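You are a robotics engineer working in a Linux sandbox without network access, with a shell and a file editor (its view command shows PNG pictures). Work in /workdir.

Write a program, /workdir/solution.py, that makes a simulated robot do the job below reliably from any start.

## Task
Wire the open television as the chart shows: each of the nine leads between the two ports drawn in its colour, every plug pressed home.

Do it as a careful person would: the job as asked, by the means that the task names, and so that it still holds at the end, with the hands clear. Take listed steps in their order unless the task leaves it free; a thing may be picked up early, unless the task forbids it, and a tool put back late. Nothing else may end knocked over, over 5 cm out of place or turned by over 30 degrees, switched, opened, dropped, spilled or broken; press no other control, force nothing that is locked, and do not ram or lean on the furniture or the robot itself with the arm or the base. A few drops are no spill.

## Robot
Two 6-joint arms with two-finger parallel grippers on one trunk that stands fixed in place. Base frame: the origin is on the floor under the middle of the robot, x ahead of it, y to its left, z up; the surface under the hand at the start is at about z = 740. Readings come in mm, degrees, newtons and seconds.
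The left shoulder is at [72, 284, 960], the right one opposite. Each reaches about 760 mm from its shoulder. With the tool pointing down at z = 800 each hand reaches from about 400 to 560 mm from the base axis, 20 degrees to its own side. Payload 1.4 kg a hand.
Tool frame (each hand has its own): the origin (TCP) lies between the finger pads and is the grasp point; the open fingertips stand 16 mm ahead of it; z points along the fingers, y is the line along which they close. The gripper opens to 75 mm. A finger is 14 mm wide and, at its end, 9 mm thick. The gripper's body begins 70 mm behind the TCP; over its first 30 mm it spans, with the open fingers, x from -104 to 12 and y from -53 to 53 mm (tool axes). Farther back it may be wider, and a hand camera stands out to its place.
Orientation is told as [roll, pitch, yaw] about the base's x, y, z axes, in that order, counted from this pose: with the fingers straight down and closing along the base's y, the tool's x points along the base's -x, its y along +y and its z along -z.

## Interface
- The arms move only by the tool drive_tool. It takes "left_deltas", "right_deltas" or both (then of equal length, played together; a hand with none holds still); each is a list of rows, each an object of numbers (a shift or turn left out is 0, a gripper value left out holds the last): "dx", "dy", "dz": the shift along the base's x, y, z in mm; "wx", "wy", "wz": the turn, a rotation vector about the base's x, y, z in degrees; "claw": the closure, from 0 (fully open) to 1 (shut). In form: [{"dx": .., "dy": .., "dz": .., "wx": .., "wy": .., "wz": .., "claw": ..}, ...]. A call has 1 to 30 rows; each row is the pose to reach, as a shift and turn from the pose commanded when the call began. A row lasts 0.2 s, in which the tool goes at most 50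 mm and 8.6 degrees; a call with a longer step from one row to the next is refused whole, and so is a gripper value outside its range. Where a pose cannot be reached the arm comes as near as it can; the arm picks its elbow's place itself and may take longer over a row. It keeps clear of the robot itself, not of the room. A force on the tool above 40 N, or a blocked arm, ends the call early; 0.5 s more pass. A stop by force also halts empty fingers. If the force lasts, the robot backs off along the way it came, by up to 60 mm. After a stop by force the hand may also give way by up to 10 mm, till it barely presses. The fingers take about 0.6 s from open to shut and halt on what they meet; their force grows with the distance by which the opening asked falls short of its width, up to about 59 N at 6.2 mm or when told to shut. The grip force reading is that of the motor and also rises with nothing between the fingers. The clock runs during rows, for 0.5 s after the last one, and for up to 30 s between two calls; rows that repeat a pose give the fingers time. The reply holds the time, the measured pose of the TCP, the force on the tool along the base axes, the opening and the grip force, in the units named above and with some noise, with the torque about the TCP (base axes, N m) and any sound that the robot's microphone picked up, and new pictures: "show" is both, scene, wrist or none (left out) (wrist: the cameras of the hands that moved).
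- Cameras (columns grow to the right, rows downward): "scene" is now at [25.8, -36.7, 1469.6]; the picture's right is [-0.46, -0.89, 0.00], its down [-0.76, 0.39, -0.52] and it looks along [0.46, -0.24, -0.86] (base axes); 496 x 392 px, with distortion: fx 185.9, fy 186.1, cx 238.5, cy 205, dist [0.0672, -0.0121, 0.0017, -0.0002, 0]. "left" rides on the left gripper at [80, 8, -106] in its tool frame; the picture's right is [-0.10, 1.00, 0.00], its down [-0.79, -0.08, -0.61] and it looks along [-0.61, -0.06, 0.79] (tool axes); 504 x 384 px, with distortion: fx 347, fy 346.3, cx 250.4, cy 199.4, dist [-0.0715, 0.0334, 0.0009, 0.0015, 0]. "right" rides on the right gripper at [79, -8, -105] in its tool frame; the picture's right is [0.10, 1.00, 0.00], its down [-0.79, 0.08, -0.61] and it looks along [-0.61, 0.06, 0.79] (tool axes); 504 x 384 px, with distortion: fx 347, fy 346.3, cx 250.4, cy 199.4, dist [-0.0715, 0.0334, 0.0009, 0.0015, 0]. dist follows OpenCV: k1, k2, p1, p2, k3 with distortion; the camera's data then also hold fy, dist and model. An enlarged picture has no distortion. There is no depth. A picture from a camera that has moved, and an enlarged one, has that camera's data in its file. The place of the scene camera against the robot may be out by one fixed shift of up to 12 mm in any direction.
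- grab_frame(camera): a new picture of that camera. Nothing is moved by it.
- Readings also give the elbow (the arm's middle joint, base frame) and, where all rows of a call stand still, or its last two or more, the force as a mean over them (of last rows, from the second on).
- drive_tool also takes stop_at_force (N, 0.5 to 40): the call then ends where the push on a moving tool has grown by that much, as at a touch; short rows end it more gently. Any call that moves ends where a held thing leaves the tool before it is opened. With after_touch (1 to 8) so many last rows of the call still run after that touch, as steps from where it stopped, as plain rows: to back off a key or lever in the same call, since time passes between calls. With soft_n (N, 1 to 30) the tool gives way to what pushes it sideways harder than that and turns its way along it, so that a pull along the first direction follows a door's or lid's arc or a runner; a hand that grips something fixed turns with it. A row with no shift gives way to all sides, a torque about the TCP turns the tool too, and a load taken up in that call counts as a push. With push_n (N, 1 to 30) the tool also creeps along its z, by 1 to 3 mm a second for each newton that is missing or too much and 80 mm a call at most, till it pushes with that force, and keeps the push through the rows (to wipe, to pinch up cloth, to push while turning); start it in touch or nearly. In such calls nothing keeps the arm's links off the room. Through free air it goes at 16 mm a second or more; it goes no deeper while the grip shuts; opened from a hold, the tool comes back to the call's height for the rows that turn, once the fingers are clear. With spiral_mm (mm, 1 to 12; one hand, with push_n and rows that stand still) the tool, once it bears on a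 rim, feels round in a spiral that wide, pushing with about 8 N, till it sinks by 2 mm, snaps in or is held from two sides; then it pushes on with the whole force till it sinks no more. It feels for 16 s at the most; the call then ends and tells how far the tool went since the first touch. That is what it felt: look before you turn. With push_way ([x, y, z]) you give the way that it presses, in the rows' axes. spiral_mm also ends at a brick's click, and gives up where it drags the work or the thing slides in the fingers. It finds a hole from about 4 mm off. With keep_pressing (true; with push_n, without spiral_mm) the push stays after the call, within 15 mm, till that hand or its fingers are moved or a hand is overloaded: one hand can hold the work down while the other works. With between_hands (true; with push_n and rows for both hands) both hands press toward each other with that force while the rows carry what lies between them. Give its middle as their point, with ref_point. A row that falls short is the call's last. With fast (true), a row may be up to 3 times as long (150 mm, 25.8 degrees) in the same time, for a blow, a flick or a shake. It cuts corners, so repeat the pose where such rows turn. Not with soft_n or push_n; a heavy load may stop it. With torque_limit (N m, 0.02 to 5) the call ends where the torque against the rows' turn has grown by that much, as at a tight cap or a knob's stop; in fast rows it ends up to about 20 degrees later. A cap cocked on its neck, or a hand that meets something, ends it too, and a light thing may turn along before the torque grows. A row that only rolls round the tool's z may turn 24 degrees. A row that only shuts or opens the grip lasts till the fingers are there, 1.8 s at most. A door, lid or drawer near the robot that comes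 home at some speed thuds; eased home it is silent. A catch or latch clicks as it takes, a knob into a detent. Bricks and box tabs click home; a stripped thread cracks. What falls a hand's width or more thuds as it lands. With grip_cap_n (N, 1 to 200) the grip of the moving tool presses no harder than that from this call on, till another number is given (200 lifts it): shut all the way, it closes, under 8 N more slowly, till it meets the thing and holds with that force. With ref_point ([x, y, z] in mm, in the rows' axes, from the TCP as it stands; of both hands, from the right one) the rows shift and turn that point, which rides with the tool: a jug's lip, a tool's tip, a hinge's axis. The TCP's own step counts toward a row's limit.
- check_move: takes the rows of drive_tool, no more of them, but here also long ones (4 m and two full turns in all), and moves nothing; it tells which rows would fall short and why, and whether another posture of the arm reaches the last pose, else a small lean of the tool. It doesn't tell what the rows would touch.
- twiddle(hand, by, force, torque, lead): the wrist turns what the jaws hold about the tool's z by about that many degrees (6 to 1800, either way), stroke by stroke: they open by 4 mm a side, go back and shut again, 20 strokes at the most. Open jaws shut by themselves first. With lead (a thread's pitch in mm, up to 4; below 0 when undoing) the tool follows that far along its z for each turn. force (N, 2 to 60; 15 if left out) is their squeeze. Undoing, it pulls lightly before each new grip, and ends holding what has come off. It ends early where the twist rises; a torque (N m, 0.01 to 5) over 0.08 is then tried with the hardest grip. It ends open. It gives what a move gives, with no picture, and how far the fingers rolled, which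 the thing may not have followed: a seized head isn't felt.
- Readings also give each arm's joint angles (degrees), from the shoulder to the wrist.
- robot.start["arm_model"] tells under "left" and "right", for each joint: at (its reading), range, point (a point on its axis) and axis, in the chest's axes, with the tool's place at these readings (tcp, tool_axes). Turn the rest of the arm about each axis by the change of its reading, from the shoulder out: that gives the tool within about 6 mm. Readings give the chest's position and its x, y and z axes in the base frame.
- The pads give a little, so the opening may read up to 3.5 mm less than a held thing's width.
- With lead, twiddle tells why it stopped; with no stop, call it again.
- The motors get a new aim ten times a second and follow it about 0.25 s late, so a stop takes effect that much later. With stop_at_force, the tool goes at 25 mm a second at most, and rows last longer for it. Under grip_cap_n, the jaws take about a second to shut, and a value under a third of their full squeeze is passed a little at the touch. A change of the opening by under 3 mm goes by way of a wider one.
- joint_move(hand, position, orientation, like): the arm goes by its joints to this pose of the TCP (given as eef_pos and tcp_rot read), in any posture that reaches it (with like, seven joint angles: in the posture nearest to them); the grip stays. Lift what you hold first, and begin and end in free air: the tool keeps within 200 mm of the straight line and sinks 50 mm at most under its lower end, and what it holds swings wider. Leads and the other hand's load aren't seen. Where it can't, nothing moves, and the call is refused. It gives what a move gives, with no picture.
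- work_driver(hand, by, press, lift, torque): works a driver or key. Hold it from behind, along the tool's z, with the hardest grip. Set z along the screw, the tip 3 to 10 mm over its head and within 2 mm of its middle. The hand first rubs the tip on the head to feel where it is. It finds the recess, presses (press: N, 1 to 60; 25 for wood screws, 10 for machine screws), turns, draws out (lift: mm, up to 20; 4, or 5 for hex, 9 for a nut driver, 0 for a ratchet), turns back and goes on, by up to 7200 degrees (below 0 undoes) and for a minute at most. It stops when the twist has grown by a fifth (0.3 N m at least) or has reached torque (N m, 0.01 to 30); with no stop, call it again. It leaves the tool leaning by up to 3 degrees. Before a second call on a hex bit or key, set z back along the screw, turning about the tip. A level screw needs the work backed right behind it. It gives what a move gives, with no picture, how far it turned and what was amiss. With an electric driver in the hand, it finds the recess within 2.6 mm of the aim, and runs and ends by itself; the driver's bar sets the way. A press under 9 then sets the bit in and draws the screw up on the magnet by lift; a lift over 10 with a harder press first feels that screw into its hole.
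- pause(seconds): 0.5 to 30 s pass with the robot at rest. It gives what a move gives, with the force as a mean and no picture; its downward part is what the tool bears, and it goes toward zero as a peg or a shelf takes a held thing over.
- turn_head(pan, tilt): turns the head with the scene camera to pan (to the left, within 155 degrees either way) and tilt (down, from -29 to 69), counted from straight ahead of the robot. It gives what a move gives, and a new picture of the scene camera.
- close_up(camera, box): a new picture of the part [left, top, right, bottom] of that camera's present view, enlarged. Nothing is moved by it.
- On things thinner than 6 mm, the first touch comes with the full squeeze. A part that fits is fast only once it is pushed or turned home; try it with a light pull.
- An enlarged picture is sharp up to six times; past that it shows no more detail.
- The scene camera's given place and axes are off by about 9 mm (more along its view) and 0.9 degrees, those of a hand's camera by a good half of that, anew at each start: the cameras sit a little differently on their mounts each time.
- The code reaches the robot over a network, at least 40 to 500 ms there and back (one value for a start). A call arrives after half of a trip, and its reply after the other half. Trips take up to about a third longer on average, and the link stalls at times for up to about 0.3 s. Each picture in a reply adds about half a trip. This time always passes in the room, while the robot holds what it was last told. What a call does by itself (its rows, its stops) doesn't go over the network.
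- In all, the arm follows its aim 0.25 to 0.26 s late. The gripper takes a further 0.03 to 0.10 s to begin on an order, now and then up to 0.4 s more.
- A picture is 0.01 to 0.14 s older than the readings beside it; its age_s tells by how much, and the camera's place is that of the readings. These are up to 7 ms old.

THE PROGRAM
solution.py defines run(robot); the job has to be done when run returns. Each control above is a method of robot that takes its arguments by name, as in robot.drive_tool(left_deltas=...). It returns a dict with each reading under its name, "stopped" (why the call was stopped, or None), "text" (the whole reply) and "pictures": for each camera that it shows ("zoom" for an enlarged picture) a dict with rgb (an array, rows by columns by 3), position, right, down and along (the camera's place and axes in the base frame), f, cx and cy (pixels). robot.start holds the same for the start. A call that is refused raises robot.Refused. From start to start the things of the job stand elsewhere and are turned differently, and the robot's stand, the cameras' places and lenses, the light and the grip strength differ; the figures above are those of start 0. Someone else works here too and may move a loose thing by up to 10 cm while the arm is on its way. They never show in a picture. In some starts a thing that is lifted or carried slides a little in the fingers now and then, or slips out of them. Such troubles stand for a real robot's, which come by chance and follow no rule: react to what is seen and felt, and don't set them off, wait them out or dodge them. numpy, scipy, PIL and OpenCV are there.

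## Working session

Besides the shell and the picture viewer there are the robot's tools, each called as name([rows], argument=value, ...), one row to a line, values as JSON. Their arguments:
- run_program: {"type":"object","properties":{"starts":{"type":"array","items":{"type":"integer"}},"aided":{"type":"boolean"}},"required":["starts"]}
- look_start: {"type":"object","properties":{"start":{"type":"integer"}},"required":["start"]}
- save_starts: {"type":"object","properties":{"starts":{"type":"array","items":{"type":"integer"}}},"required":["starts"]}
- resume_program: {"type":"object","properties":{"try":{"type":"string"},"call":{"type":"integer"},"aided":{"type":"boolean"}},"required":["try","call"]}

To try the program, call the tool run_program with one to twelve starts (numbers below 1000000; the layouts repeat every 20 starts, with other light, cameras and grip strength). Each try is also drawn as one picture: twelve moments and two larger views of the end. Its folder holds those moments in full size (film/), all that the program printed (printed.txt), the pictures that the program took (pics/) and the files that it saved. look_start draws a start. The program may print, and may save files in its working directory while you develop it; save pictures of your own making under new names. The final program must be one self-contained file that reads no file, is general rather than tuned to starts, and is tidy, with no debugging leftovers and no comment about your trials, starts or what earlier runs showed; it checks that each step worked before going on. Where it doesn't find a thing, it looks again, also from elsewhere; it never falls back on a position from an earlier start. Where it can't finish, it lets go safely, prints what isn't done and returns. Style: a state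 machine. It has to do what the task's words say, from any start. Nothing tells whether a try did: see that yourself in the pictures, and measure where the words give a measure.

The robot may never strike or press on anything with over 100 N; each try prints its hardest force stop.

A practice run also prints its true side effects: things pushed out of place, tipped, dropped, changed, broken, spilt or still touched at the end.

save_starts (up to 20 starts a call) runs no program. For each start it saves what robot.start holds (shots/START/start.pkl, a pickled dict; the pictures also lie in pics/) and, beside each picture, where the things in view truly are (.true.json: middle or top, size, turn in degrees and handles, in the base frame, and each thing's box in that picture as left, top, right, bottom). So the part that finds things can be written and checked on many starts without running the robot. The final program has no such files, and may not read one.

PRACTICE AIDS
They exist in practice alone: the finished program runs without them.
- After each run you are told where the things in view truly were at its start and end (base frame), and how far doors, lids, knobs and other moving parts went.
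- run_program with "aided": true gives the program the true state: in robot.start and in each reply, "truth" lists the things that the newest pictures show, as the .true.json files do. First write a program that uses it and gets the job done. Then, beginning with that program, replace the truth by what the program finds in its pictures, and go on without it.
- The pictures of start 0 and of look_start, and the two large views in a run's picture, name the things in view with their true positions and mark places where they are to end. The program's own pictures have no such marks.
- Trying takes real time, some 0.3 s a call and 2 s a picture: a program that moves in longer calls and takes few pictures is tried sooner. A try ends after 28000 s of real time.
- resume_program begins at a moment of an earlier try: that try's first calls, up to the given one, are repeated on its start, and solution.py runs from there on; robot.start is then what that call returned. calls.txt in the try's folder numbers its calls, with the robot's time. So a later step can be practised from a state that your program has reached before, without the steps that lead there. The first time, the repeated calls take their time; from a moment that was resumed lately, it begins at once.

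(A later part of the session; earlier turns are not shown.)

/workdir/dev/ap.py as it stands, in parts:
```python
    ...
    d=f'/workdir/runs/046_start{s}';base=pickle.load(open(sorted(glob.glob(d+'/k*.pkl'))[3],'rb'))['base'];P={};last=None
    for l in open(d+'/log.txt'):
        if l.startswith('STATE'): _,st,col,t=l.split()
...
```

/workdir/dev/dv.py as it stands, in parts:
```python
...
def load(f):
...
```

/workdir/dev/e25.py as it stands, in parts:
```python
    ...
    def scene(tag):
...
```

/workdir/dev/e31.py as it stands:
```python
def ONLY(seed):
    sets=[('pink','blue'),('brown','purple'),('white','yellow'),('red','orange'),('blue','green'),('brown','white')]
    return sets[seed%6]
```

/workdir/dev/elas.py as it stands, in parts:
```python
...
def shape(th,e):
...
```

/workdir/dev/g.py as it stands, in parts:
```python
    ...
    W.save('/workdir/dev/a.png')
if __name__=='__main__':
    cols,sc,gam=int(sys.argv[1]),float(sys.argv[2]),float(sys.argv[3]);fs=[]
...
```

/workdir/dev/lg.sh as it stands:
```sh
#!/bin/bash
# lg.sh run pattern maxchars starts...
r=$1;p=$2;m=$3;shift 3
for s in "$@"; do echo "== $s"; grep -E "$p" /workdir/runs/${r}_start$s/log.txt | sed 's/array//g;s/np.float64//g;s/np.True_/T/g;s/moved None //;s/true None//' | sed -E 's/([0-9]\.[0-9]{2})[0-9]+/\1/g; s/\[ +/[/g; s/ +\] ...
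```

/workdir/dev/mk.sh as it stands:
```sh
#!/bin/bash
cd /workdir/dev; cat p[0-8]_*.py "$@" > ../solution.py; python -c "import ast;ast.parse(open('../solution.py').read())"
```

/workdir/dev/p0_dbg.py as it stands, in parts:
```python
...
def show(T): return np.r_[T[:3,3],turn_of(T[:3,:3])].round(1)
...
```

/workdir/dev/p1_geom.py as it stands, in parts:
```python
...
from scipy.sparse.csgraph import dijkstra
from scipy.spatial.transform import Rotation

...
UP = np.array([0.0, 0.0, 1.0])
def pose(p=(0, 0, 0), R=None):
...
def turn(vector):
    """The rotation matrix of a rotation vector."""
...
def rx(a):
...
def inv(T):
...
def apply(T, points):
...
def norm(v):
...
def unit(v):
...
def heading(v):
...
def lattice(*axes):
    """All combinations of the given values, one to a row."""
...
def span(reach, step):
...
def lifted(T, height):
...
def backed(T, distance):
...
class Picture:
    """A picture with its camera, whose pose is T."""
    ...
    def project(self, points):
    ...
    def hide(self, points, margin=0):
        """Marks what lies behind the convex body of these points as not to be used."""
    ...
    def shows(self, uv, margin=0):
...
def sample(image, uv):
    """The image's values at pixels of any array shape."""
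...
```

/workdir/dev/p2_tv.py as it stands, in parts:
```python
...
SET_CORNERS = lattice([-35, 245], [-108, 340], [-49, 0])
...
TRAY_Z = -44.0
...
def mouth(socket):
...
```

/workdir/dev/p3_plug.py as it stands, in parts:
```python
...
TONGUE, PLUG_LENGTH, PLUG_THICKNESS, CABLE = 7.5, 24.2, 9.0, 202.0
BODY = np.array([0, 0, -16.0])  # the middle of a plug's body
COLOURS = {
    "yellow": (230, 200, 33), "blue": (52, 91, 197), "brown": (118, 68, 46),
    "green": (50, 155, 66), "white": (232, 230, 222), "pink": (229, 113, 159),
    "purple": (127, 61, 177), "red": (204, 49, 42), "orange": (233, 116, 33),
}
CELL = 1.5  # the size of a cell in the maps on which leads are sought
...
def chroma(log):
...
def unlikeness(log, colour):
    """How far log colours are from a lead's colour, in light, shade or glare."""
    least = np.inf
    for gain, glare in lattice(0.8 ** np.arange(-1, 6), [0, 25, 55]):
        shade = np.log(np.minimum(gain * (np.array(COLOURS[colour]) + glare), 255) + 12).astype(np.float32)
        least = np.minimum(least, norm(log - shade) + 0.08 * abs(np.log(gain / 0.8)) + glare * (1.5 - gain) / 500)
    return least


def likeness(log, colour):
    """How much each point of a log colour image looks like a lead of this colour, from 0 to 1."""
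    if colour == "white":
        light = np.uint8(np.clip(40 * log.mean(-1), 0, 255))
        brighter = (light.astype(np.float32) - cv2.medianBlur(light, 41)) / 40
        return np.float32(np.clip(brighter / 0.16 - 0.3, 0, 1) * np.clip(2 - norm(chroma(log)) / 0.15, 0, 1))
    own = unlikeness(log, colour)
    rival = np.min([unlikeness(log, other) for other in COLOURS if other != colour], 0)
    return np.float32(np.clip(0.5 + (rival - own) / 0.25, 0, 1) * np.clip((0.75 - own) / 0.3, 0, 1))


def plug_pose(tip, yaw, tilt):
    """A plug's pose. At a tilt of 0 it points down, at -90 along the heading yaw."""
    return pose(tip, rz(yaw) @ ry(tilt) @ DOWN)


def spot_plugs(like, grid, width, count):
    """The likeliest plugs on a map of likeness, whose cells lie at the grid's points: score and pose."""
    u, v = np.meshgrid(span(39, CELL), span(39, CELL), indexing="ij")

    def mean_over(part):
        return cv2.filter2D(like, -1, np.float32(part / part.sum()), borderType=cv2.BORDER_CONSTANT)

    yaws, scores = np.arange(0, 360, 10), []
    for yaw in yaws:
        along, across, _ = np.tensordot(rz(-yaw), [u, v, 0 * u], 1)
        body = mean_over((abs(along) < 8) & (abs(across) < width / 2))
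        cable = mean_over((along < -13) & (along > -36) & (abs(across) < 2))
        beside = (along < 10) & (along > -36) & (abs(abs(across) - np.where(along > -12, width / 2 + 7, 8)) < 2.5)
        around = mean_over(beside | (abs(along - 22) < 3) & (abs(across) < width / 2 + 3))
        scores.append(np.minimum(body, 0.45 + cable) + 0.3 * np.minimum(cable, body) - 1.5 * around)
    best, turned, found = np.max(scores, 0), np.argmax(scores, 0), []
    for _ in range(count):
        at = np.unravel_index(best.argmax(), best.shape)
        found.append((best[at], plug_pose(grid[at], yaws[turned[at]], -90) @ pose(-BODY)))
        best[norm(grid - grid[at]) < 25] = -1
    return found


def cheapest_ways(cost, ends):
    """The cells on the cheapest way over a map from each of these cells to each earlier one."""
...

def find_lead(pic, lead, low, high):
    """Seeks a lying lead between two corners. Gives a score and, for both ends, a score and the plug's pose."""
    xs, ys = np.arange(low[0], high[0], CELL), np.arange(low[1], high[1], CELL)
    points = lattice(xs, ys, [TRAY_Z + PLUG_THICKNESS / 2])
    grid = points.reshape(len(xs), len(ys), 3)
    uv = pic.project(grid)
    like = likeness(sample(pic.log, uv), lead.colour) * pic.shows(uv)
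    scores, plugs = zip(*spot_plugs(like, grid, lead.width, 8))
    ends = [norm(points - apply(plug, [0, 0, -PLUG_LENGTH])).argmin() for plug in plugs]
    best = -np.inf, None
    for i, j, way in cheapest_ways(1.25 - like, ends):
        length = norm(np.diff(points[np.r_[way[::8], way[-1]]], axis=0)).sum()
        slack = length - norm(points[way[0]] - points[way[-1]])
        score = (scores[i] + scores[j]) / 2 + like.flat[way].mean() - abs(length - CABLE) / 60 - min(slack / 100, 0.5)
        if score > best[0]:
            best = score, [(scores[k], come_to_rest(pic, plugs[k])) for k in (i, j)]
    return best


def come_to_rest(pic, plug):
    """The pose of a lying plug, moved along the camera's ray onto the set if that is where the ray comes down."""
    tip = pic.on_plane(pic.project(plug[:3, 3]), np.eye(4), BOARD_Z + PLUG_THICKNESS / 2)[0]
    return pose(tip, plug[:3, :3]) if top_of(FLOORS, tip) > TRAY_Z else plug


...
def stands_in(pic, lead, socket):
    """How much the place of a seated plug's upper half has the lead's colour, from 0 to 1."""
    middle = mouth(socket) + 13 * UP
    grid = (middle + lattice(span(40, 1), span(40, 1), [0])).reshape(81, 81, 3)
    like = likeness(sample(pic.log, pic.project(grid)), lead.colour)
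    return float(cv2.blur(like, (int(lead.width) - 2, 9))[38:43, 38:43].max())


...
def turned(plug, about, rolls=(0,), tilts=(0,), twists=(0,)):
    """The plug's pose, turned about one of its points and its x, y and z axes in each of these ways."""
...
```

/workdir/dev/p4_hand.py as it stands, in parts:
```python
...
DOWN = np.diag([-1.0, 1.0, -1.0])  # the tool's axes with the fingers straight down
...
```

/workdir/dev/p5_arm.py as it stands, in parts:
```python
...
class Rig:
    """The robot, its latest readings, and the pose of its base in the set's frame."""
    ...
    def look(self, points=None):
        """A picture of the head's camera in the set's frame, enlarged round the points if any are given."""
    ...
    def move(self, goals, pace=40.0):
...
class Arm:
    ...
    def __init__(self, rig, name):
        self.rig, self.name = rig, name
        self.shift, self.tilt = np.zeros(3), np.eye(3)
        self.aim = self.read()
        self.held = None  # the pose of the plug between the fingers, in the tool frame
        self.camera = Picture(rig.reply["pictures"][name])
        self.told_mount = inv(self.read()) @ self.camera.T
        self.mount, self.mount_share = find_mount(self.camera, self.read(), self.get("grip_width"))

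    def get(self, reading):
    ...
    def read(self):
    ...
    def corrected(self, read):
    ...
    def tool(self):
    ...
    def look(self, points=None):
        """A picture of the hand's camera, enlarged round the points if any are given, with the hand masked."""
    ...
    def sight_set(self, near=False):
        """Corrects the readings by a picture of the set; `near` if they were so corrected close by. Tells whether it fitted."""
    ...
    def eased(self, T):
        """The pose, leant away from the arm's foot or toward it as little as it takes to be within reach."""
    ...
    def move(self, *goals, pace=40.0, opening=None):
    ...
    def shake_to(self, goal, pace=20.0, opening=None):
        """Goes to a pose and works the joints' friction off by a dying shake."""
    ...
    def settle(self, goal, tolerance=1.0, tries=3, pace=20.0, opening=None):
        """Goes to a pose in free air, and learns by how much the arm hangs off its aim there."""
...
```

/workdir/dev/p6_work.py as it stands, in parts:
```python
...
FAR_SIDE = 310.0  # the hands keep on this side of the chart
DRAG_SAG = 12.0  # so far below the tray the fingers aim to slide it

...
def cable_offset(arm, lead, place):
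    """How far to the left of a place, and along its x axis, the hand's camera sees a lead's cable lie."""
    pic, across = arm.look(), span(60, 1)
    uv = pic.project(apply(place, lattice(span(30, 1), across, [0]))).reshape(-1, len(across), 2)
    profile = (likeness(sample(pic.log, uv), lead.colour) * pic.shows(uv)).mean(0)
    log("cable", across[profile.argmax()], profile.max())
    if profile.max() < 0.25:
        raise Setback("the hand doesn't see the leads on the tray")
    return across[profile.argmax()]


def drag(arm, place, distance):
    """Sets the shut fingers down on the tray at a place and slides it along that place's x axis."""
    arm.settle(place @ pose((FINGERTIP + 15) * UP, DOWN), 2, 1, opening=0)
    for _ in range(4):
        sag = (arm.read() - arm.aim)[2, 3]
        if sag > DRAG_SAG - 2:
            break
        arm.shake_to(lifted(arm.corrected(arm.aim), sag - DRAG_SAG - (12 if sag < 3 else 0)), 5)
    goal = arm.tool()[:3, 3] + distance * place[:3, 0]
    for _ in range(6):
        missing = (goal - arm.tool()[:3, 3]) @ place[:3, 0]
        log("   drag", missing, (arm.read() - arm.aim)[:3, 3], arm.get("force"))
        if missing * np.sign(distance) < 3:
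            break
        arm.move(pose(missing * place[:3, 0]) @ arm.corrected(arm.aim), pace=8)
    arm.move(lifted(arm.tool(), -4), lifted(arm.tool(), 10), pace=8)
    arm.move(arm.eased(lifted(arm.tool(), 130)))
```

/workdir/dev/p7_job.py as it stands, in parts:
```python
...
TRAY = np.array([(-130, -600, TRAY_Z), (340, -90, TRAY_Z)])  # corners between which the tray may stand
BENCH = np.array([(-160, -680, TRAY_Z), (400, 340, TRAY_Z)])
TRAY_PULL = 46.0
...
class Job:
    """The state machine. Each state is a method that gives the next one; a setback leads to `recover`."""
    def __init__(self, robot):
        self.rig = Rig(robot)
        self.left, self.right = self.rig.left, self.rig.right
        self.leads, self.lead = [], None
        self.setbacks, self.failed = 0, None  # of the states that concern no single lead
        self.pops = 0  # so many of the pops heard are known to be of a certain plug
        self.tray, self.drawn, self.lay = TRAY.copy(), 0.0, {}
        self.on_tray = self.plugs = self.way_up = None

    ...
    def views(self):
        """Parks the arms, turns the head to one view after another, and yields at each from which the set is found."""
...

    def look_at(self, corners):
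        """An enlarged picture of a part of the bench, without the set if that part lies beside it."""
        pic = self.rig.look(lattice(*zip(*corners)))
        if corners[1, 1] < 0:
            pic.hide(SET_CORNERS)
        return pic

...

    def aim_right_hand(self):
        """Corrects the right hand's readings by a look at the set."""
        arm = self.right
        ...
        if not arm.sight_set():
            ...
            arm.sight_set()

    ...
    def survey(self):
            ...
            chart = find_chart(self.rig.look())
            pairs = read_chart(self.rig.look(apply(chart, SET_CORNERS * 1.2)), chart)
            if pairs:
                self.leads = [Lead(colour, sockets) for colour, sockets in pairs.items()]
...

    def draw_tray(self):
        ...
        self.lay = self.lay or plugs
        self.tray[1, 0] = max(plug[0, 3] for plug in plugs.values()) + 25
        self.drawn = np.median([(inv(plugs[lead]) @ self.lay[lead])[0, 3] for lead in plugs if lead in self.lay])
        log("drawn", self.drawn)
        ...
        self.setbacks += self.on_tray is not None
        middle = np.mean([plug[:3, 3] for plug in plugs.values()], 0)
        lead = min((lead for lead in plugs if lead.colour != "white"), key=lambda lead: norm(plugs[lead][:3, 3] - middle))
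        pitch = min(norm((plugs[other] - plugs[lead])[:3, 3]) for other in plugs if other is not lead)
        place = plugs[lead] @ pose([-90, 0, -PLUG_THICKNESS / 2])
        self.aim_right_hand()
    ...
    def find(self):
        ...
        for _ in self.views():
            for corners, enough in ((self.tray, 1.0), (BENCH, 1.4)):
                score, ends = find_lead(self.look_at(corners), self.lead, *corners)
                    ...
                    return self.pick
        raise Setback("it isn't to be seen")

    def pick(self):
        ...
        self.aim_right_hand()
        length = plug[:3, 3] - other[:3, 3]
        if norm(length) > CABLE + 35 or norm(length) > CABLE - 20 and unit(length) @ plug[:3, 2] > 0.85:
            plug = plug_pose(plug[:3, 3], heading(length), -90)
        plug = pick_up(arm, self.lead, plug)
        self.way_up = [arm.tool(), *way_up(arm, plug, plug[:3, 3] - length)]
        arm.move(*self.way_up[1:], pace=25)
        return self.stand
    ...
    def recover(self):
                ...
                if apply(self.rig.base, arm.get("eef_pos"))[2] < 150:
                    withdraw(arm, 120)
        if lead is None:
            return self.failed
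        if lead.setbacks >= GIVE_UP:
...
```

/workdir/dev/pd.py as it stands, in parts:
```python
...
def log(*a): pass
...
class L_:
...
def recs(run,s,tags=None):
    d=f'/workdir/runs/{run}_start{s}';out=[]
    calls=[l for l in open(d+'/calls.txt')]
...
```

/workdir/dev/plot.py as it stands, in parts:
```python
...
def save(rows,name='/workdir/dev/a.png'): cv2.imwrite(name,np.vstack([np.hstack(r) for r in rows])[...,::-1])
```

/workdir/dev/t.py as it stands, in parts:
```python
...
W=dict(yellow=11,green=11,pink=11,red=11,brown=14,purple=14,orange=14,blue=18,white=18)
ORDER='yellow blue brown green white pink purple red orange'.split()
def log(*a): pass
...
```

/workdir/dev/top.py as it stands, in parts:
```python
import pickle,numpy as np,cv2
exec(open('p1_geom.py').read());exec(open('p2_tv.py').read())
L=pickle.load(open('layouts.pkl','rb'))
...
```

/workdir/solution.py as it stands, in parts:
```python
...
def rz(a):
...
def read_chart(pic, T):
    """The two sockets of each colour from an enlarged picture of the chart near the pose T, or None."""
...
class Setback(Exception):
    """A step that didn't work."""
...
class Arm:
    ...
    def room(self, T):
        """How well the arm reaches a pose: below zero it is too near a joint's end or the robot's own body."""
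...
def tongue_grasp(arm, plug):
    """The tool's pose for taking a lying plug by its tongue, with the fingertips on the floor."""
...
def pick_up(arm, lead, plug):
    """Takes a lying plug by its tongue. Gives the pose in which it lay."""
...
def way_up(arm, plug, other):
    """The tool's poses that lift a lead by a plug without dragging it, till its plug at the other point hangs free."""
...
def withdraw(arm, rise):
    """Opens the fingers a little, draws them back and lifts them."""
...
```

View /workdir/dev/a.png

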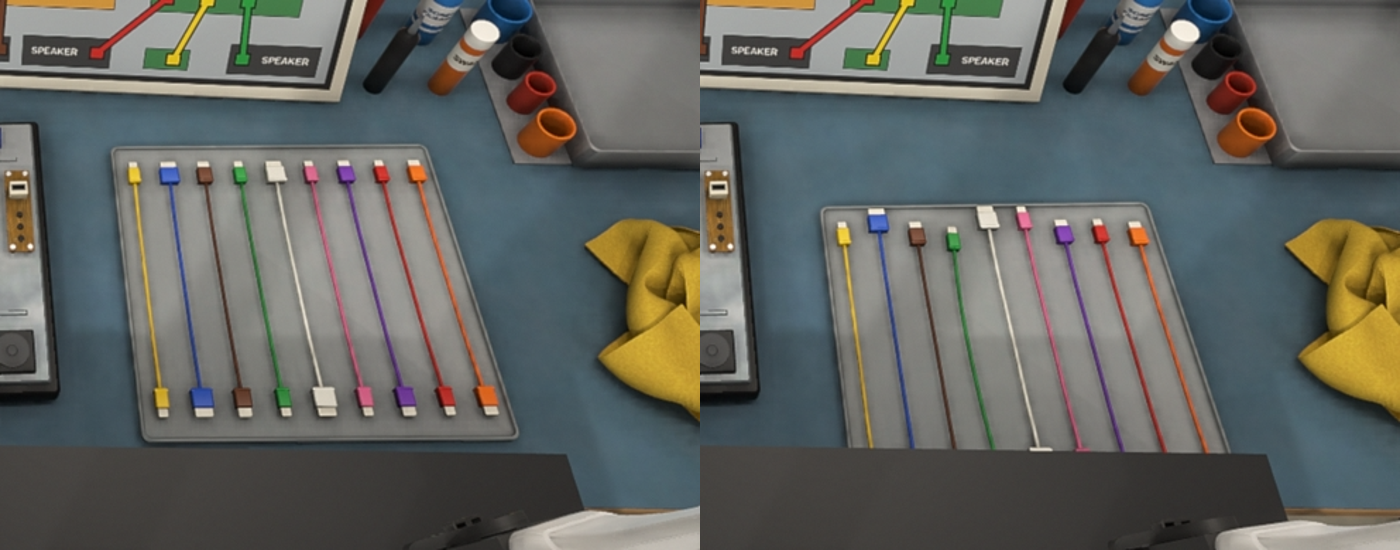

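```bash
cd /workdir/dev; python - <<'EOF'
f='p3_plug.py';s=open(f).read()
a=s.index('def likeness(');b=s.index('def plug_pose(')
s=s[:a]+'''class Map:
    """A picture's colours at a grid of points."""

    def __init__(self, pic, grid):
        uv = pic.project(grid)
        self.grid, self.log, self.seen = grid, sample(pic.log, uv), pic.shows(uv)
        self.unlike = {colour: unlikeness(self.log, colour) for colour in COLOURS}

    def ground(self, size):
        return cv2.medianBlur(np.uint8(np.clip(40 * self.log + 0.5, 0, 255)), size).astype(np.float32) / 40

    def like(self, colour):
        """How much each point looks like a lead of this colour, from 0 to 1."""
        if colour == "white":
            brighter = (self.log - self.ground(41)).mean(-1)
            like = np.clip(brighter / 0.16 - 0.3, 0, 1) * np.clip(2 - norm(chroma(self.log)) / 0.15, 0, 1)
        else:
            own, rival = self.unlike[colour], np.min([self.unlike[other] for other in COLOURS if other != colour], 0)
            like = np.clip(0.5 + (rival - own) / 0.25, 0, 1) * np.clip((0.75 - own) / 0.3, 0, 1)
        return np.float32(like * self.seen)

    def like_cable(self, colour):
        """The same, with what is so thin that its colour blends with the ground's."""
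        ground = self.ground(9)
        change, full = chroma(self.log - ground), chroma(np.log(0.8 * np.array(COLOURS[colour]) + 12) - ground)
        thin = np.clip(norm(change) / norm(full) / 0.35, 0, 1) * np.clip(((unit(change) * unit(full)).sum(-1) - 0.9) / 0.05, 0, 1)
        return np.float32(np.maximum(self.like(colour), thin * self.seen * (colour != "white")))


def level_grid(frame, xs, ys):
    return apply(frame, lattice(xs, ys, [0])).reshape(len(xs), len(ys), 3)


'''+s[b:]
s=s.replace('''def spot_plugs(like, grid, width, count):
    """The likeliest plugs on a map of likeness, whose cells lie at the grid's points: score and pose."""
    u, v = np.meshgrid(span(39, CELL), span(39, CELL), indexing="ij")

    def mean_over(part):
        return cv2.filter2D(like, -1, np.float32(part / part.sum()), borderType=cv2.BORDER_CONSTANT)
''','''def spot_plugs(like, line, grid, width, count):
    """The likeliest plugs on maps of likeness to plug and cable, whose cells lie at the grid's points: score and pose."""
    u, v = np.meshgrid(span(39, CELL), span(39, CELL), indexing="ij")

    def mean_over(part, image=like):
        return cv2.filter2D(image, -1, np.float32(part / part.sum()), borderType=cv2.BORDER_CONSTANT)
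''').replace('cable = mean_over((along < -13) & (along > -36) & (abs(across) < 2))','cable = mean_over((along < -13) & (along > -36) & (abs(across) < 2), line)')
a=s.index('def find_lead(');b=s.index('def come_to_rest(')
s=s[:a]+'''def map_bench(pic, low, high):
    """The map on which lying leads are sought between two corners."""
    xs, ys = np.arange(low[0], high[0], CELL), np.arange(low[1], high[1], CELL)
    return Map(pic, level_grid(pose((TRAY_Z + PLUG_THICKNESS / 2) * UP), xs, ys))


def find_lead(pic, bench, lead):
    """Seeks a lying lead on a map. Gives a score and, for both ends, a score and the plug's pose.

    Where a straight lead has one end hidden, that end gets a score of 0.
    """
    line, points = bench.like_cable(lead.colour), bench.grid.reshape(-1, 3)
    spots, options = spot_plugs(bench.like(lead.colour), line, bench.grid, lead.width, 6), []
    for score, plug in spots:
        ways = turned(plug, BODY, rolls=span(14, 1))
        cells = np.array([apply(T, lattice([0], span(3, 1.5), np.arange(-160, -30, 5)))[:, :2] for T in ways])
        filled = sample(line, ((cells - points[0, :2]) / CELL)[..., ::-1]).reshape(len(ways), 5, -1).max(1).mean(1)
        plug = ways[int(round(np.flatnonzero(filled > filled.max() - 0.02).mean()))]
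        other = backed(plug, CABLE + 2 * PLUG_LENGTH) @ pose(R=rx(180))
        options.append((score + 2 * filled.max() - 1.5, [(score, plug), (0.0, other)]))
    ends = [norm(points - apply(plug, [0, 0, -PLUG_LENGTH])).argmin() for _, plug in spots]
    for i, j, way in cheapest_ways(1.25 - line, ends):
        length = norm(np.diff(points[np.r_[way[::8], way[-1]]], axis=0)).sum()
        slack = length - norm(points[way[0]] - points[way[-1]])
        score = min(spots[i][0], spots[j][0]) + line.flat[way].mean() - abs(length - CABLE) / 60 - min(slack / 100, 0.5)
        options.append((score, [spots[i], spots[j]]))
    score, ends = max(options, key=lambda option: option[0])
    return score, [(own, come_to_rest(pic, plug)) for own, plug in ends]


'''+s[b:]
s=s.replace('''    middle = mouth(socket) + 13 * UP
    grid = (middle + lattice(span(40, 1), span(40, 1), [0])).reshape(81, 81, 3)
    like = likeness(sample(pic.log, pic.project(grid)), lead.colour)
''','''    like = Map(pic, level_grid(pose(mouth(socket) + 13 * UP), span(40, 1), span(40, 1))).like(lead.colour)
''')
s=s.replace('''    least = np.inf
    for gain, glare in lattice(0.8 ** np.arange(-1, 6), [0, 25, 55]):
        shade = np.log(np.minimum(gain * (np.array(COLOURS[colour]) + glare), 255) + 12).astype(np.float32)
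        least = np.minimum(least, norm(log - shade) + 0.08 * abs(np.log(gain / 0.8)) + glare * (1.5 - gain) / 500)
    return least
''','''    gain, glare = lattice(0.8 ** np.arange(-1, 6), [0, 25, 55]).T
    shades = np.log(np.minimum(gain[:, None] * np.add.outer(glare, COLOURS[colour]), 255) + 12)
    tolls = 0.08 * abs(np.log(gain / 0.8)) + glare * (1.5 - gain) / 500
    return (cdist(shades, log.reshape(-1, 3)) + tolls[:, None]).min(0).reshape(log.shape[:-1])
''')
open(f,'w').write(s)
f='p1_geom.py';s=open(f).read();s=s.replace('from scipy.spatial.transform','from scipy.spatial.distance import cdist\nfrom scipy.spatial.transform');open(f,'w').write(s)
f='p6_work.py';s=open(f).read()
s=s.replace('''    pic, across = arm.look(), span(60, 1)
    uv = pic.project(apply(place, lattice(span(30, 1), across, [0]))).reshape(-1, len(across), 2)
    profile = (likeness(sample(pic.log, uv), lead.colour) * pic.shows(uv)).mean(0)
''','''    across = span(60, 1)
    profile = Map(arm.look(), level_grid(place, span(30, 1), across)).like(lead.colour).mean(0)
''')
s=s.replace('''    for _ in range(4):
        sag = (arm.read() - arm.aim)[2, 3]
        if sag > DRAG_SAG - 2:
            break
        arm.shake_to(lifted(arm.corrected(arm.aim), sag - DRAG_SAG - (12 if sag < 3 else 0)), 5)
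''','''    for _ in range(6):
        sag = (arm.read() - arm.aim)[2, 3]
        if abs(sag - DRAG_SAG) < 1.5:
            break
        arm.shake_to(lifted(arm.corrected(arm.aim), sag - DRAG_SAG - (10 if sag < 2.5 else 0)), 5)
''').replace('DRAG_SAG = 12.0','DRAG_SAG = 6.0')
s=s.replace('''        if missing * np.sign(distance) < 3:
            break
        arm.move(pose(missing * place[:3, 0]) @ arm.corrected(arm.aim), pace=8)
    arm.move(lifted(arm.tool(), -4), lifted(arm.tool(), 10), pace=8)
''','''        if missing * np.sign(distance) < 3 or norm((arm.read() - arm.aim)[:3, 3]) > 50:
            break
        arm.move(pose(np.clip(missing, -30, 30) * place[:3, 0]) @ arm.corrected(arm.aim), pace=5)
    arm.move(pose(arm.tool()[:3, 3] - DRAG_SAG * UP, place[:3, :3] @ DOWN), pace=8)
''').replace('''    arm.move(arm.eased(lifted(arm.tool(), 130)))
''','''    arm.move(lifted(arm.tool(), 15), arm.eased(lifted(arm.tool(), 130)), pace=20)
''')
open(f,'w').write(s)
f='p5_arm.py';s=open(f).read()
s=s.replace('''> 50:
            try:''','''> 50:
            self.aim = self.read()
            try:''');open(f,'w').write(s)
EOF
cat > t6.py <<'EOF'
from pd import *
import time,re
def zoom(run,s,n):
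    d=f'/workdir/runs/{run}_start{s}';j=json.load(open(f'{d}/pics/{n:03d}_zoom.json'));j['rgb']=np.array(Image.open(f'{d}/pics/{n:03d}_zoom.png').convert('RGB'));pic=Picture(j)
    l=[l for l in open(d+'/log.txt') if l.startswith('set ')][0];v=np.array(re.findall(r'-?[\d.]+',l[l.index('['):l.index(']')]),float)
    pic.T=inv(pose(v[:3],turn(v[3:])))@pic.T;pic.hide(SET_CORNERS);return pic
if __name__=='__main__':
  W=dict(pink=11,brown=14,white=18,blue=18,red=11,purple=14,yellow=11,orange=14,green=11)
  for run,s,n in [('049',60,9),('049',62,9),('049',63,9),('049',64,9),('049',69,9),('050',74,9),('050',74,30)]:
    pic=zoom(run,s,n);t=time.time();m=map_bench(pic,*TRAY);t1=time.time()-t;o=[]
    for c in 'yellow blue brown green white pink purple red orange'.split():
        sc,ends=find_lead(pic,m,L_(c,W[c]));ends.sort(key=lambda e:-e[1][0,3]);f=ends[0][1]
        o.append(f"{sc:.1f}({ends[0][0]:.1f},{ends[1][0]:.1f}) {f[0,3]:.0f},{f[1,3]:.0f},{heading((f-ends[1][1])[:3,3]):.0f}")
    print(s,n,f'{t1:.1f}s {time.time()-t:.1f}s',' | '.join(o))
EOF
python t6.py
```

```text
60 9 0.4s 22.8s 1.7(1.0,1.1) 250,-148,-1 | 2.2(1.3,1.3) 252,-183,-1 | 2.0(1.2,1.2) 250,-218,-1 | 2.2(1.2,1.2) 249,-252,-1 | 1.8(0.9,1.2) 254,-286,-0 | 2.2(1.3,1.3) 248,-321,-1 | 2.2(1.2,1.2) 246,-354,-0 | 2.1(1.2,1.2) 246,-390,-1 | 2.0(1.1,1.1) 246,-424,-1
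62 9 0.4s 22.6s 1.9(1.0,1.0) 192,-220,-9 | 2.3(1.3,1.3) 187,-255,-9 | 2.2(1.2,1.2) 183,-289,-9 | 2.2(1.3,1.2) 177,-324,-9 | 1.7(0.9,1.1) 175,-360,-8 | 2.2(1.3,1.3) 163,-391,-9 | 2.2(1.3,1.3) 159,-426,-9 | 2.2(1.2,1.2) 154,-460,-9 | 2.1(1.2,1.2) 148,-495,-9
63 9 0.6s 23.6s 1.9(1.0,1.1) 243,-189,5 | 2.2(1.3,1.2) 248,-224,5 | 2.2(1.2,1.2) 250,-258,5 | 2.2(1.2,1.3) 254,-292,5 | 1.9(1.0,1.2) 258,-328,5 | 2.2(1.3,1.3) 260,-362,5 | 2.2(1.2,1.3) 262,-396,5 | 2.2(1.2,1.2) 266,-430,5 | 2.1(1.2,1.2) 268,-465,5
64 9 0.5s 23.6s 1.8(1.1,1.0) 242,-178,-2 | 2.2(1.3,1.2) 238,-213,-2 | 2.1(1.2,1.2) 238,-249,-2 | 2.2(1.2,1.3) 236,-284,-2 | 1.8(1.1,1.2) 241,-327,-3 | 2.2(1.2,1.3) 235,-361,-4 | 2.2(1.2,1.2) 232,-390,-2 | 2.1(1.2,1.2) 232,-432,-4 | 2.1(1.2,1.2) 231,-466,-4
69 9 0.4s 16.1s 1.8(1.0,1.0) 248,-154,-1 | 2.2(1.3,1.2) 246,-189,-1 | 1.9(1.1,1.2) 246,-225,-1 | 2.2(1.2,1.3) 244,-260,-1 | 1.8(0.9,1.2) 249,-301,-2 | 2.2(1.3,1.3) 242,-328,-1 | 2.2(1.2,1.2) 242,-363,-1 | 2.1(1.2,1.1) 242,-399,-1 | 2.1(1.1,1.1) 240,-434,-1
74 9 0.4s 22.5s 1.8(1.0,1.1) 194,-196,-0 | 2.1(1.3,1.2) 192,-231,-0 | 2.1(1.2,1.2) 192,-266,-0 | 2.1(1.2,1.2) 190,-300,-0 | 1.9(1.0,1.1) 194,-334,0 | 2.1(1.3,1.2) 189,-368,0 | 2.1(1.2,1.2) 189,-402,-0 | 2.1(1.2,1.2) 188,-435,0 | 2.0(1.1,1.1) 188,-470,0
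74 30 0.4s 22.4s 1.3(1.0,0.0) 128,-198,0 | 1.8(1.3,0.0) 141,-232,0 | 1.7(1.2,0.0) 128,-267,0 | 1.7(0.0,1.2) 544,-350,-6 | 1.6(1.1,0.0) 144,-336,0 | 1.8(1.3,0.0) 140,-369,0 | 1.7(1.2,0.0) 124,-404,0 | 1.7(1.2,0.0) 124,-436,0 | 1.6(1.2,0.0) 122,-471,0
```

```bash
cd /workdir/dev; python - <<'EOF'
f='p7_job.py';s=open(f).read()
a=s.index('    def look_at(');b=s.index('    def aim_right_hand(')
s=s[:a]+'''    def seek(self, leads, corners):
        """Yields for each of these leads that lies between two corners both ends' scores and poses."""
        pic = self.rig.look(lattice(*zip(*corners)))
        pic.hide(self.chart)
        if corners[1, 1] < 0:
            pic.hide(SET_CORNERS)
        bench = map_bench(pic, *corners)
        for lead in leads:
            score, ends = find_lead(pic, bench, lead)
            log("found", lead.colour, round(score, 2), [np.r_[own, plug[:3, 3], heading(plug[:3, 2])] for own, plug in ends])
            if score > 1.15:
                yield lead, ends

    def far_plugs(self):
        """The places of the far plugs of the leads that lie on the tray, each with its x axis along the lead."""
        for _ in self.views():
            for corners in (self.tray, TRAY):
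                places = {}
                for lead, ends in self.seek(self.leads, corners):
                    near, far = sorted((apply(plug, BODY) for _, plug in ends), key=lambda body: body[0])
                    places[lead] = pose([*far[:2], TRAY_Z], rz(heading(far - near)))
                if len(places) > len(self.leads) / 2:
                    return places
        raise Setback("the leads aren't to be seen")

'''+s[b:]
s=s.replace('''            pairs = read_chart(self.rig.look(apply(chart, SET_CORNERS * 1.2)), chart)
''','''            self.chart = apply(chart, SET_CORNERS * 1.2)
            pairs = read_chart(self.rig.look(self.chart), chart)
''').replace('self.on_tray = self.plugs','self.chart = self.on_tray = self.plugs').replace('TRAY.copy(), 0.0','TRAY, 0.0')
s=s.replace('''        self.tray[1, 0] = max(plug[0, 3] for plug in plugs.values()) + 25
''','''        ends = np.array([plug[:3, 3] for plug in plugs.values()])
        self.tray = np.array([ends.min(0) - [300, 60, 0], np.minimum(ends.max(0) + [50, 60, 0], TRAY[1])])
''').replace("middle = np.mean([plug[:3, 3] for plug in plugs.values()], 0)","middle = ends.mean(0)").replace('pose([-90, 0, -PLUG_THICKNESS / 2])','pose([-55, 0, 0])')
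a=s.index('            for corners, enough in');b=s.index('        raise Setback("it isn\'t to be seen")')
s=s[:a]+'''            for corners in (self.tray, TRAY, ON_SET, BENCH):
                for _, ends in self.seek([self.lead], corners):
                    ends.sort(key=lambda end: (end[0] < 0.6, -arm.room(tongue_grasp(arm, end[1]))))
                    if ends[0][0] >= 0.6:
                        self.plugs = [plug for _, plug in ends]
                        return self.pick
'''+s[b:]
s=s.replace('BENCH = np','ON_SET = np.array([(-90, -280, TRAY_Z), (300, 240, TRAY_Z)])\nBENCH = np')
s=s.replace('''        length = plug[:3, 3] - other[:3, 3]
        if norm(length) > CABLE + 35 or norm(length) > CABLE - 20 and unit(length) @ plug[:3, 2] > 0.85:
            plug = plug_pose(plug[:3, 3], heading(length), -90)
        plug = pick_up(arm, self.lead, plug)
        self.way_up = [arm.tool(), *way_up(arm, plug, plug[:3, 3] - length)]
''','''        chord = apply(plug, BODY) - apply(other, BODY)
        if norm(chord) > CABLE + 5:
            plug = plug_pose(apply(plug, BODY), heading(chord), -90) @ pose(-BODY)
        plug = pick_up(arm, self.lead, plug)
        self.way_up = [arm.tool(), *way_up(arm, plug, apply(plug, BODY) - chord + BODY[2] * unit(chord))]
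''')
s=s.replace('''                    withdraw(arm, 120)
        if lead is None:''','''                    withdraw(arm, 120)
                arm.aim = arm.read()
        if lead is None:''')
open(f,'w').write(s)
EOF
./mk.sh e31.py; grep -n likeness ../solution.py | head
```

```text
438:    cost = np.array([unlikeness(seen, name) for name in names])
498:def unlikeness(log, colour):
512:        self.unlike = {colour: unlikeness(self.log, colour) for colour in COLOURS}
545:    """The likeliest plugs on maps of likeness to plug and cable, whose cells lie at the grid's points: score and pose."""
```

run_program(starts=[74,62], aided=true)

```text
start 74: the program ran to its end; ended at 689 s after 298 calls; force stops 0; side effects: none; picture: runs/051_start74/film.png
truly, at the start (base frame, mm): yellow lead middle [336.0, -171.0, 746.0]; yellow plug middle [223.0, -174.0, 748.0], turned -89.0 degrees; yellow plug middle [449.0, -169.0, 748.0], turned -89.0 degrees; blue lead middle [337.0, -206.0, 746.0]; blue plug middle [224.0, -209.0, 748.0], turned -89.0 degrees; blue plug middle [450.0, -204.0, 748.0], turned -89.0 degrees; brown lead middle [337.0, -241.0, 746.0]; brown plug middle [224.0, -244.0, 748.0], turned -89.0 degrees; brown plug middle [450.0, -239.0, 748.0], turned -89.0 degrees; green lead middle [338.0, -276.0, 746.0]; green plug middle [225.0, -279.0, 748.0], turned -89.0 degrees; green plug middle [451.0, -274.0, 748.0], turned -89.0 degrees; white lead middle [339.0, -311.0, 746.0]; white plug middle [226.0, -314.0, 748.0], turned -89.0 degrees; white plug middle [452.0, -309.0, 748.0], turned -89.0 degrees; pink lead middle [339.0, -346.0, 746.0]
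truly, at the end (base frame, mm): yellow lead middle [312.0, -174.0, 746.0]; yellow plug middle [200.0, -179.0, 748.0], turned -87.0 degrees; yellow plug middle [425.0, -169.0, 748.0], turned -87.0 degrees; blue lead middle [428.0, 142.0, 836.0]; blue plug middle [421.0, 89.0, 793.0], turned -88.0 degrees; blue plug middle [465.0, 161.0, 792.0], turned -88.0 degrees; brown lead middle [317.0, -244.0, 746.0]; brown plug middle [204.0, -249.0, 748.0], turned -87.0 degrees; brown plug middle [430.0, -238.0, 748.0], turned -87.0 degrees; green lead middle [290.0, 36.0, 848.0]; green plug middle [255.0, 24.0, 792.0], turned -89.0 degrees; green plug middle [325.0, 33.0, 792.0], turned -88.0 degrees; white lead middle [321.0, -313.0, 746.0]; white plug middle [208.0, -319.0, 748.0], turned -87.0 degrees; white plug middle [434.0, -308.0, 748.0], turned -87.0 degrees; pink lead middle [323.0, -349.0, 746.0]
Not done: the pink lead has 0 of its 2 plugs in.
Not done: the brown lead has 0 of its 2 plugs in.
Not done: the white lead has 0 of its 2 plugs in.
Not done: the red lead has 0 of its 2 plugs in.
Not done: the purple lead has 0 of its 2 plugs in.
Not done: the yellow lead has 0 of its 2 plugs in.
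Not done: the orange lead has 0 of its 2 plugs in.

start 62: the program ran to its end; ended at 552 s after 258 calls; force stops 0; side effects: none; picture: runs/051_start62/film.png
truly, at the start (base frame, mm): yellow lead middle [391.0, -218.0, 746.0]; yellow plug middle [278.0, -211.0, 748.0], turned -94.0 degrees; yellow plug middle [504.0, -226.0, 748.0], turned -94.0 degrees; blue lead middle [389.0, -253.0, 746.0]; blue plug middle [276.0, -246.0, 748.0], turned -94.0 degrees; blue plug middle [501.0, -261.0, 748.0], turned -94.0 degrees; brown lead middle [386.0, -288.0, 746.0]; brown plug middle [274.0, -280.0, 748.0], turned -94.0 degrees; brown plug middle [499.0, -296.0, 748.0], turned -94.0 degrees; green lead middle [384.0, -323.0, 746.0]; green plug middle [271.0, -315.0, 748.0], turned -94.0 degrees; green plug middle [497.0, -331.0, 748.0], turned -94.0 degrees; white lead middle [382.0, -358.0, 746.0]; white plug middle [269.0, -350.0, 748.0], turned -94.0 degrees; white plug middle [494.0, -366.0, 748.0], turned -94.0 degrees; pink lead middle [379.0, -393.0, 746.0]
truly, at the end (base frame, mm): yellow lead middle [369.0, -216.0, 746.0]; yellow plug middle [256.0, -208.0, 748.0], turned -94.0 degrees; yellow plug middle [482.0, -223.0, 748.0], turned -94.0 degrees; blue lead middle [472.0, 99.0, 840.0]; blue plug middle [466.0, 48.0, 793.0], turned -86.0 degrees; blue plug middle [507.0, 122.0, 792.0], turned -86.0 degrees; brown lead middle [373.0, -286.0, 746.0]; brown plug middle [260.0, -278.0, 748.0], turned -94.0 degrees; brown plug middle [485.0, -294.0, 748.0], turned -94.0 degrees; green lead middle [359.0, -320.0, 746.0]; green plug middle [246.0, -312.0, 748.0], turned -94.0 degrees; green plug middle [472.0, -328.0,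 748.0], turned -94.0 degrees; white lead middle [361.0, -356.0, 746.0]; white plug middle [248.0, -348.0, 748.0], turned -94.0 degrees; white plug middle [474.0, -363.0, 748.0], turned -94.0 degrees; pink lead middle [475.0, 250.0, 800.0]
Not done: the brown lead has 0 of its 2 plugs in.
Not done: the white lead has 0 of its 2 plugs in.
Not done: the red lead has 0 of its 2 plugs in.
Not done: the purple lead has 0 of its 2 plugs in.
Not done: the yellow lead has 0 of its 2 plugs in.
Not done: the orange lead has 0 of its 2 plugs in.
Not done: the green lead has 0 of its 2 plugs in.
```

```bash
cd /workdir/dev; W=100 ./lg.sh 051 'STATE|SETB|drawn|drag|cable|MISS|wrong|bearing' 4200 74 62 | sed 's/STATE //g'
```

```text
== 74
survey None 0.0;draw_tray None 10.1;drawn 0.0;cable -5 1.0; drag -46.0 [0.3 -0.4 6.1] [-1.4 0.1 2.8]; drag -42.41 [26.7 -0. 7.3] [6.2 0.2 1.9]; drag -15.31 [29.6 0.1 7.5] [4.3 0.3 4.8]; drag -1.9 [31.5 -0.4 7.7] [4. 1.5 6.1];draw_tray None 66.0;drawn 13.5;cable -7 1.0; drag -32.5 [1.1 0.2 4.9] [-2.6 0. 3.9]; drag -23.8 [22.3 0.4 5.8] [5. 0.3 4.4]; drag -4.68 [27. -0.6 6.3] [3.9 1.4 3.8]; drag -3.98 [31. -0.5 6.7] [6. 1.5 2.8]; drag 1.33 [29.7 -1.2 6.5] [3. 1. 4.3];draw_tray None 112.6;drawn 22.5;cable -4 1.0; drag -23.5 [1.9 0.7 5.8] [-1.2 0. 2.8]; drag -20.8 [22.7 0.6 6.6] [3.8 1.1 4.6]; drag -6.9 [29.6 0.9 6.9] [3.5 1.2 4.4]; drag -0.91 [30.5 0.8 7.1] [4.1 0.6 3.3];draw_tray None 157.3;drawn 28.5;cable -4 1.0; drag -17.5 [2.7 0.4 5.7] [-1. 0.1 3.]; drag -15.6 [18.3 0.2 6.4] [2.5 0.7 5.]; drag -7.12 [25.4 1.1 6.9] [3.5 0.7 3.2]; drag -0.91 [26.3 0.8 6.9] [3.6 -0.1 3.7];draw_tray None 200.6;drawn 33.0;cable -7 1.0; drag -13.0 [2.3 0.6 5.9] [0.8 -0.9 2.7]; drag -11.68 [14. -0.3 6.6] [2.9 0.8 4.4]; drag -9.29 [23.2 -0. 6.9] [3.8 1.3 3.]; drag 0.41 [22.8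 -0.2 7.1] [3.4 0.8 4.6];draw_tray None 247.8;drawn 34.5;choose None 251.8;find blue 267.5;pick blue 270.2;stand blue 307.5;take blue 322.2; wrong 23.72; wrong 6.59;carry blue 361.2;bearing [-85. 20. 0.] 3.55;bearing [-85. 40. 0.] 2.65;bearing [-100. 30. 0.] 3.05;bearing [-100. 20. 0.] 3.6;bearing [-85. 20. 0.] 4.0;insert blue 368.6;hand_over blue 401.2;carry_on blue 430.7;insert blue 442.4;choose blue 472.0;find green 477.6;pick green 479.6;stand green 517.2;take green 529.1; wrong 7.71;carry green 561.9;bearing [-70. 20. 0.] 4.0;bearing [-55. 40. -15.] -0.53;bearing [-100. 40. 0.] 2.3;bearing [-100. 30. 0.] 2.7;bearing [-70. 30. 0.] 3.4;insert green 570.9;hand_over green 593.2;carry_on green 619.8;insert green 631.9;choose green 653.6;return_tray None 659.6; drag 26.5 [-0.2 0.4 6.2] [-1.3 0.7 5.1]; drag 17.88 [-18.1 0.6 6.3] [-3. -0.6 3.5]; drag 0.19 [-18.2 -0.1 6.1] [-3.5 0.2 7.4];

== 62
survey None 0.0;draw_tray None 10.2;drawn 0.0;cable -17 1.0; drag -46.0 [1.5 -1.4 5.9] [-1.7 0.2 1.8]; drag -32.12 [17.6 -1.9 6.7] [2.8 -0.4 3.7]; drag -6.2 [21.7 -2.8 7.2] [3.7 0. 3.9]; drag 3.39 [18.3 -1.7 6.9] [3.7 0.1 2.4];draw_tray None 58.6;drawn 39.69;choose None 62.7;find pink 86.7;pick pink 89.0;stand pink 129.4;take pink 143.6; wrong -1.05;carry pink 178.4;bearing [-100. 20. 30.] 1.9;bearing [-115. 20. 0.] 3.25;bearing [-100. 20. 15.] 3.6;bearing [-100. 20. 15.] 3.7;bearing [-100. 20. 30.] 4.0;insert pink 188.1; MISS touched -2.9 now [-5. -0.9 0.5];hand_over pink 241.4;carry_on pink 274.6;insert pink 288.2;choose pink 316.0;find blue 321.2;pick blue 323.6;stand blue 360.1;take blue 371.2; wrong -5.96;carry blue 406.5;bearing [-85. 20. 0.] 3.55;bearing [-85. 30. 0.] 3.24;bearing [-85. 30. 0.] 3.29;bearing [-100. 20. 0.] 3.6;bearing [-85. 20. 0.] 3.68;insert blue 413.4;hand_over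 blue 445.3;carry_on blue 477.1;insert blue 489.6;choose blue 513.6;return_tray None 519.7; drag 31.69 [0.1 -0.2 6.7] [-1.7 0.9 5.2]; drag 16.89 [-15. 1.5 6.4] [-1.4 -1. 2.8]; drag 1.4 [-16.4 0.9 6.1] [-4.6 0.6 3.4];
```

```bash
cd /workdir/dev; sed -i 's/^DRAG_SAG = 6.0/DRAG_SAG = 10.5/; s/\[:3, 3\]) > 50:\n            break//' p6_work.py; sed -i 's/norm((arm.read() - arm.aim)\[:3, 3\]) > 50/norm((arm.read() - arm.aim)[:3, 3]) > 60/' p6_work.py; python top.py >/dev/null; python -c "
from PIL import Image
a=Image.open('a.png').resize((1050,700));W=Image.new('RGB',(1600,700),'white');W.paste(a,(0,0))
import glob
b=Image.open('/workdir/shots/1/pics/'+[f.split('/')[-1] for f in glob.glob('/workdir/shots/1/pics/*scene.png')][0]).convert('RGB').resize((550,435));W.paste(b,(1050,0));W.save('a.png')"; ls /workdir/runs | grep -E 'start(1|6|8|10|15|16|21|26)$' | tr '\n' ' '
```

```text
002_start1 040_start21 040_start26 043_start1 044_start10 
```

View /workdir/dev/a.png

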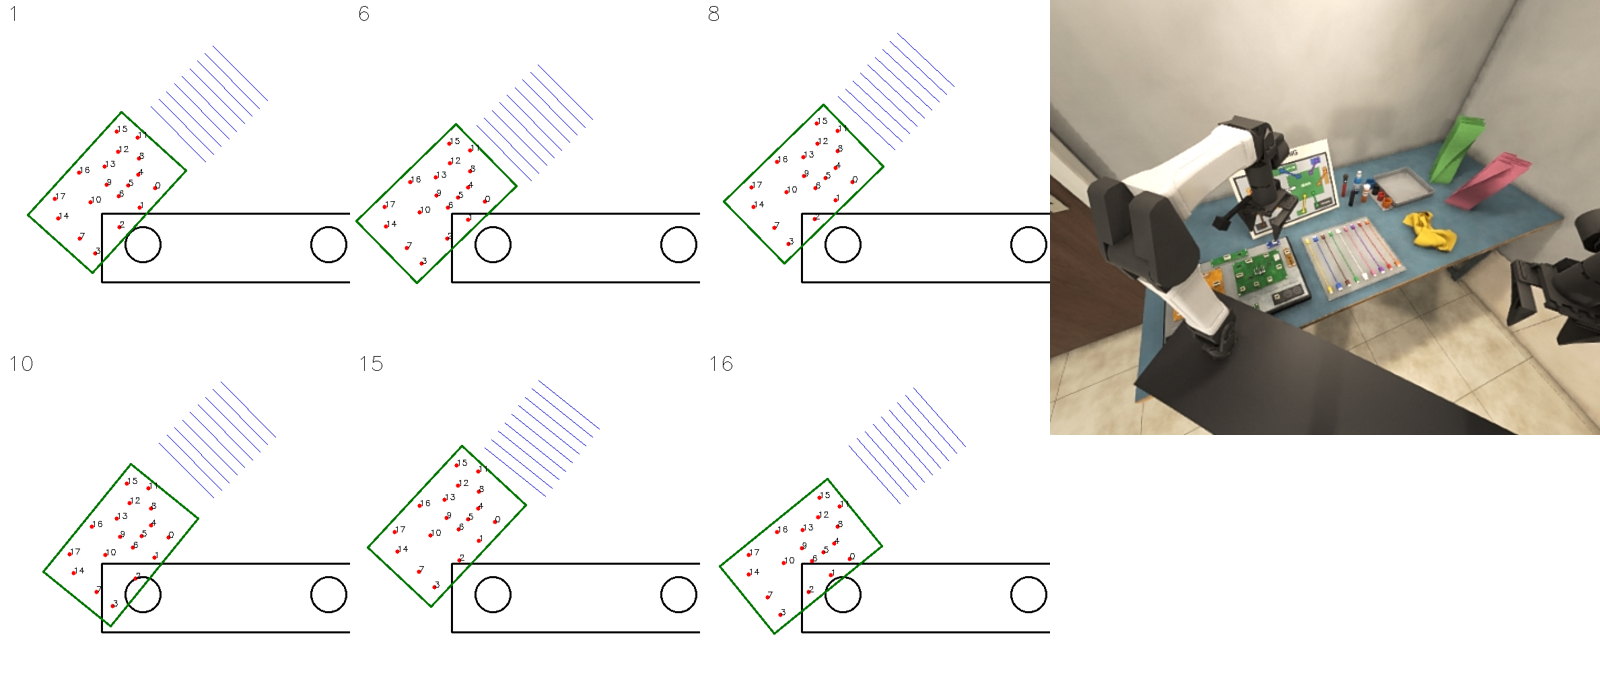

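```bash
cd /workdir/dev; cat > e33.py <<'EOF'
_call2=Rig.call
def call2(self,control,**k):
    if self.reply['clock']>1950: print('time cap');raise KeyboardInterrupt
    return _call2(self,control,**k)
Rig.call=call2
def run(robot):
    job=Job(robot)
    try:
        job.run()
    except KeyboardInterrupt: pass
_draw=Job.draw_tray
def draw_tray(job):
    if abs(heading(job.rig.base[:3,0]))<25: return _draw(job)
    arm=job.left;T0=inv(job.rig.base)
    G=pose([118,72,8],rz(0)@DOWN)
    arm.move(arm.eased(lifted(G,170)),opening=60);arm.sight_set();arm.settle(lifted(G,40),2,1,opening=0);arm.sight_set(True);arm.shake_to(G,5)
    for d in (60,110,160):
        try: arm.move(pose([0,-d,0])@G,pace=6)
        except Setback as e: print(e)
        print(d,arm.tool()[:3,3].round(),arm.get('force'))
    arm.move(pose(arm.tool()[:3,3]+[0,15,0],DOWN),pose(arm.tool()[:3,3]+[0,15,120],DOWN),pace=10)
    for _ in job.views(): print(show(T0),show(inv(job.rig.base)));break
    raise KeyboardInterrupt
Job.draw_tray=draw_tray
EOF
./mk.sh e33.py
```

```text
(no output)
```

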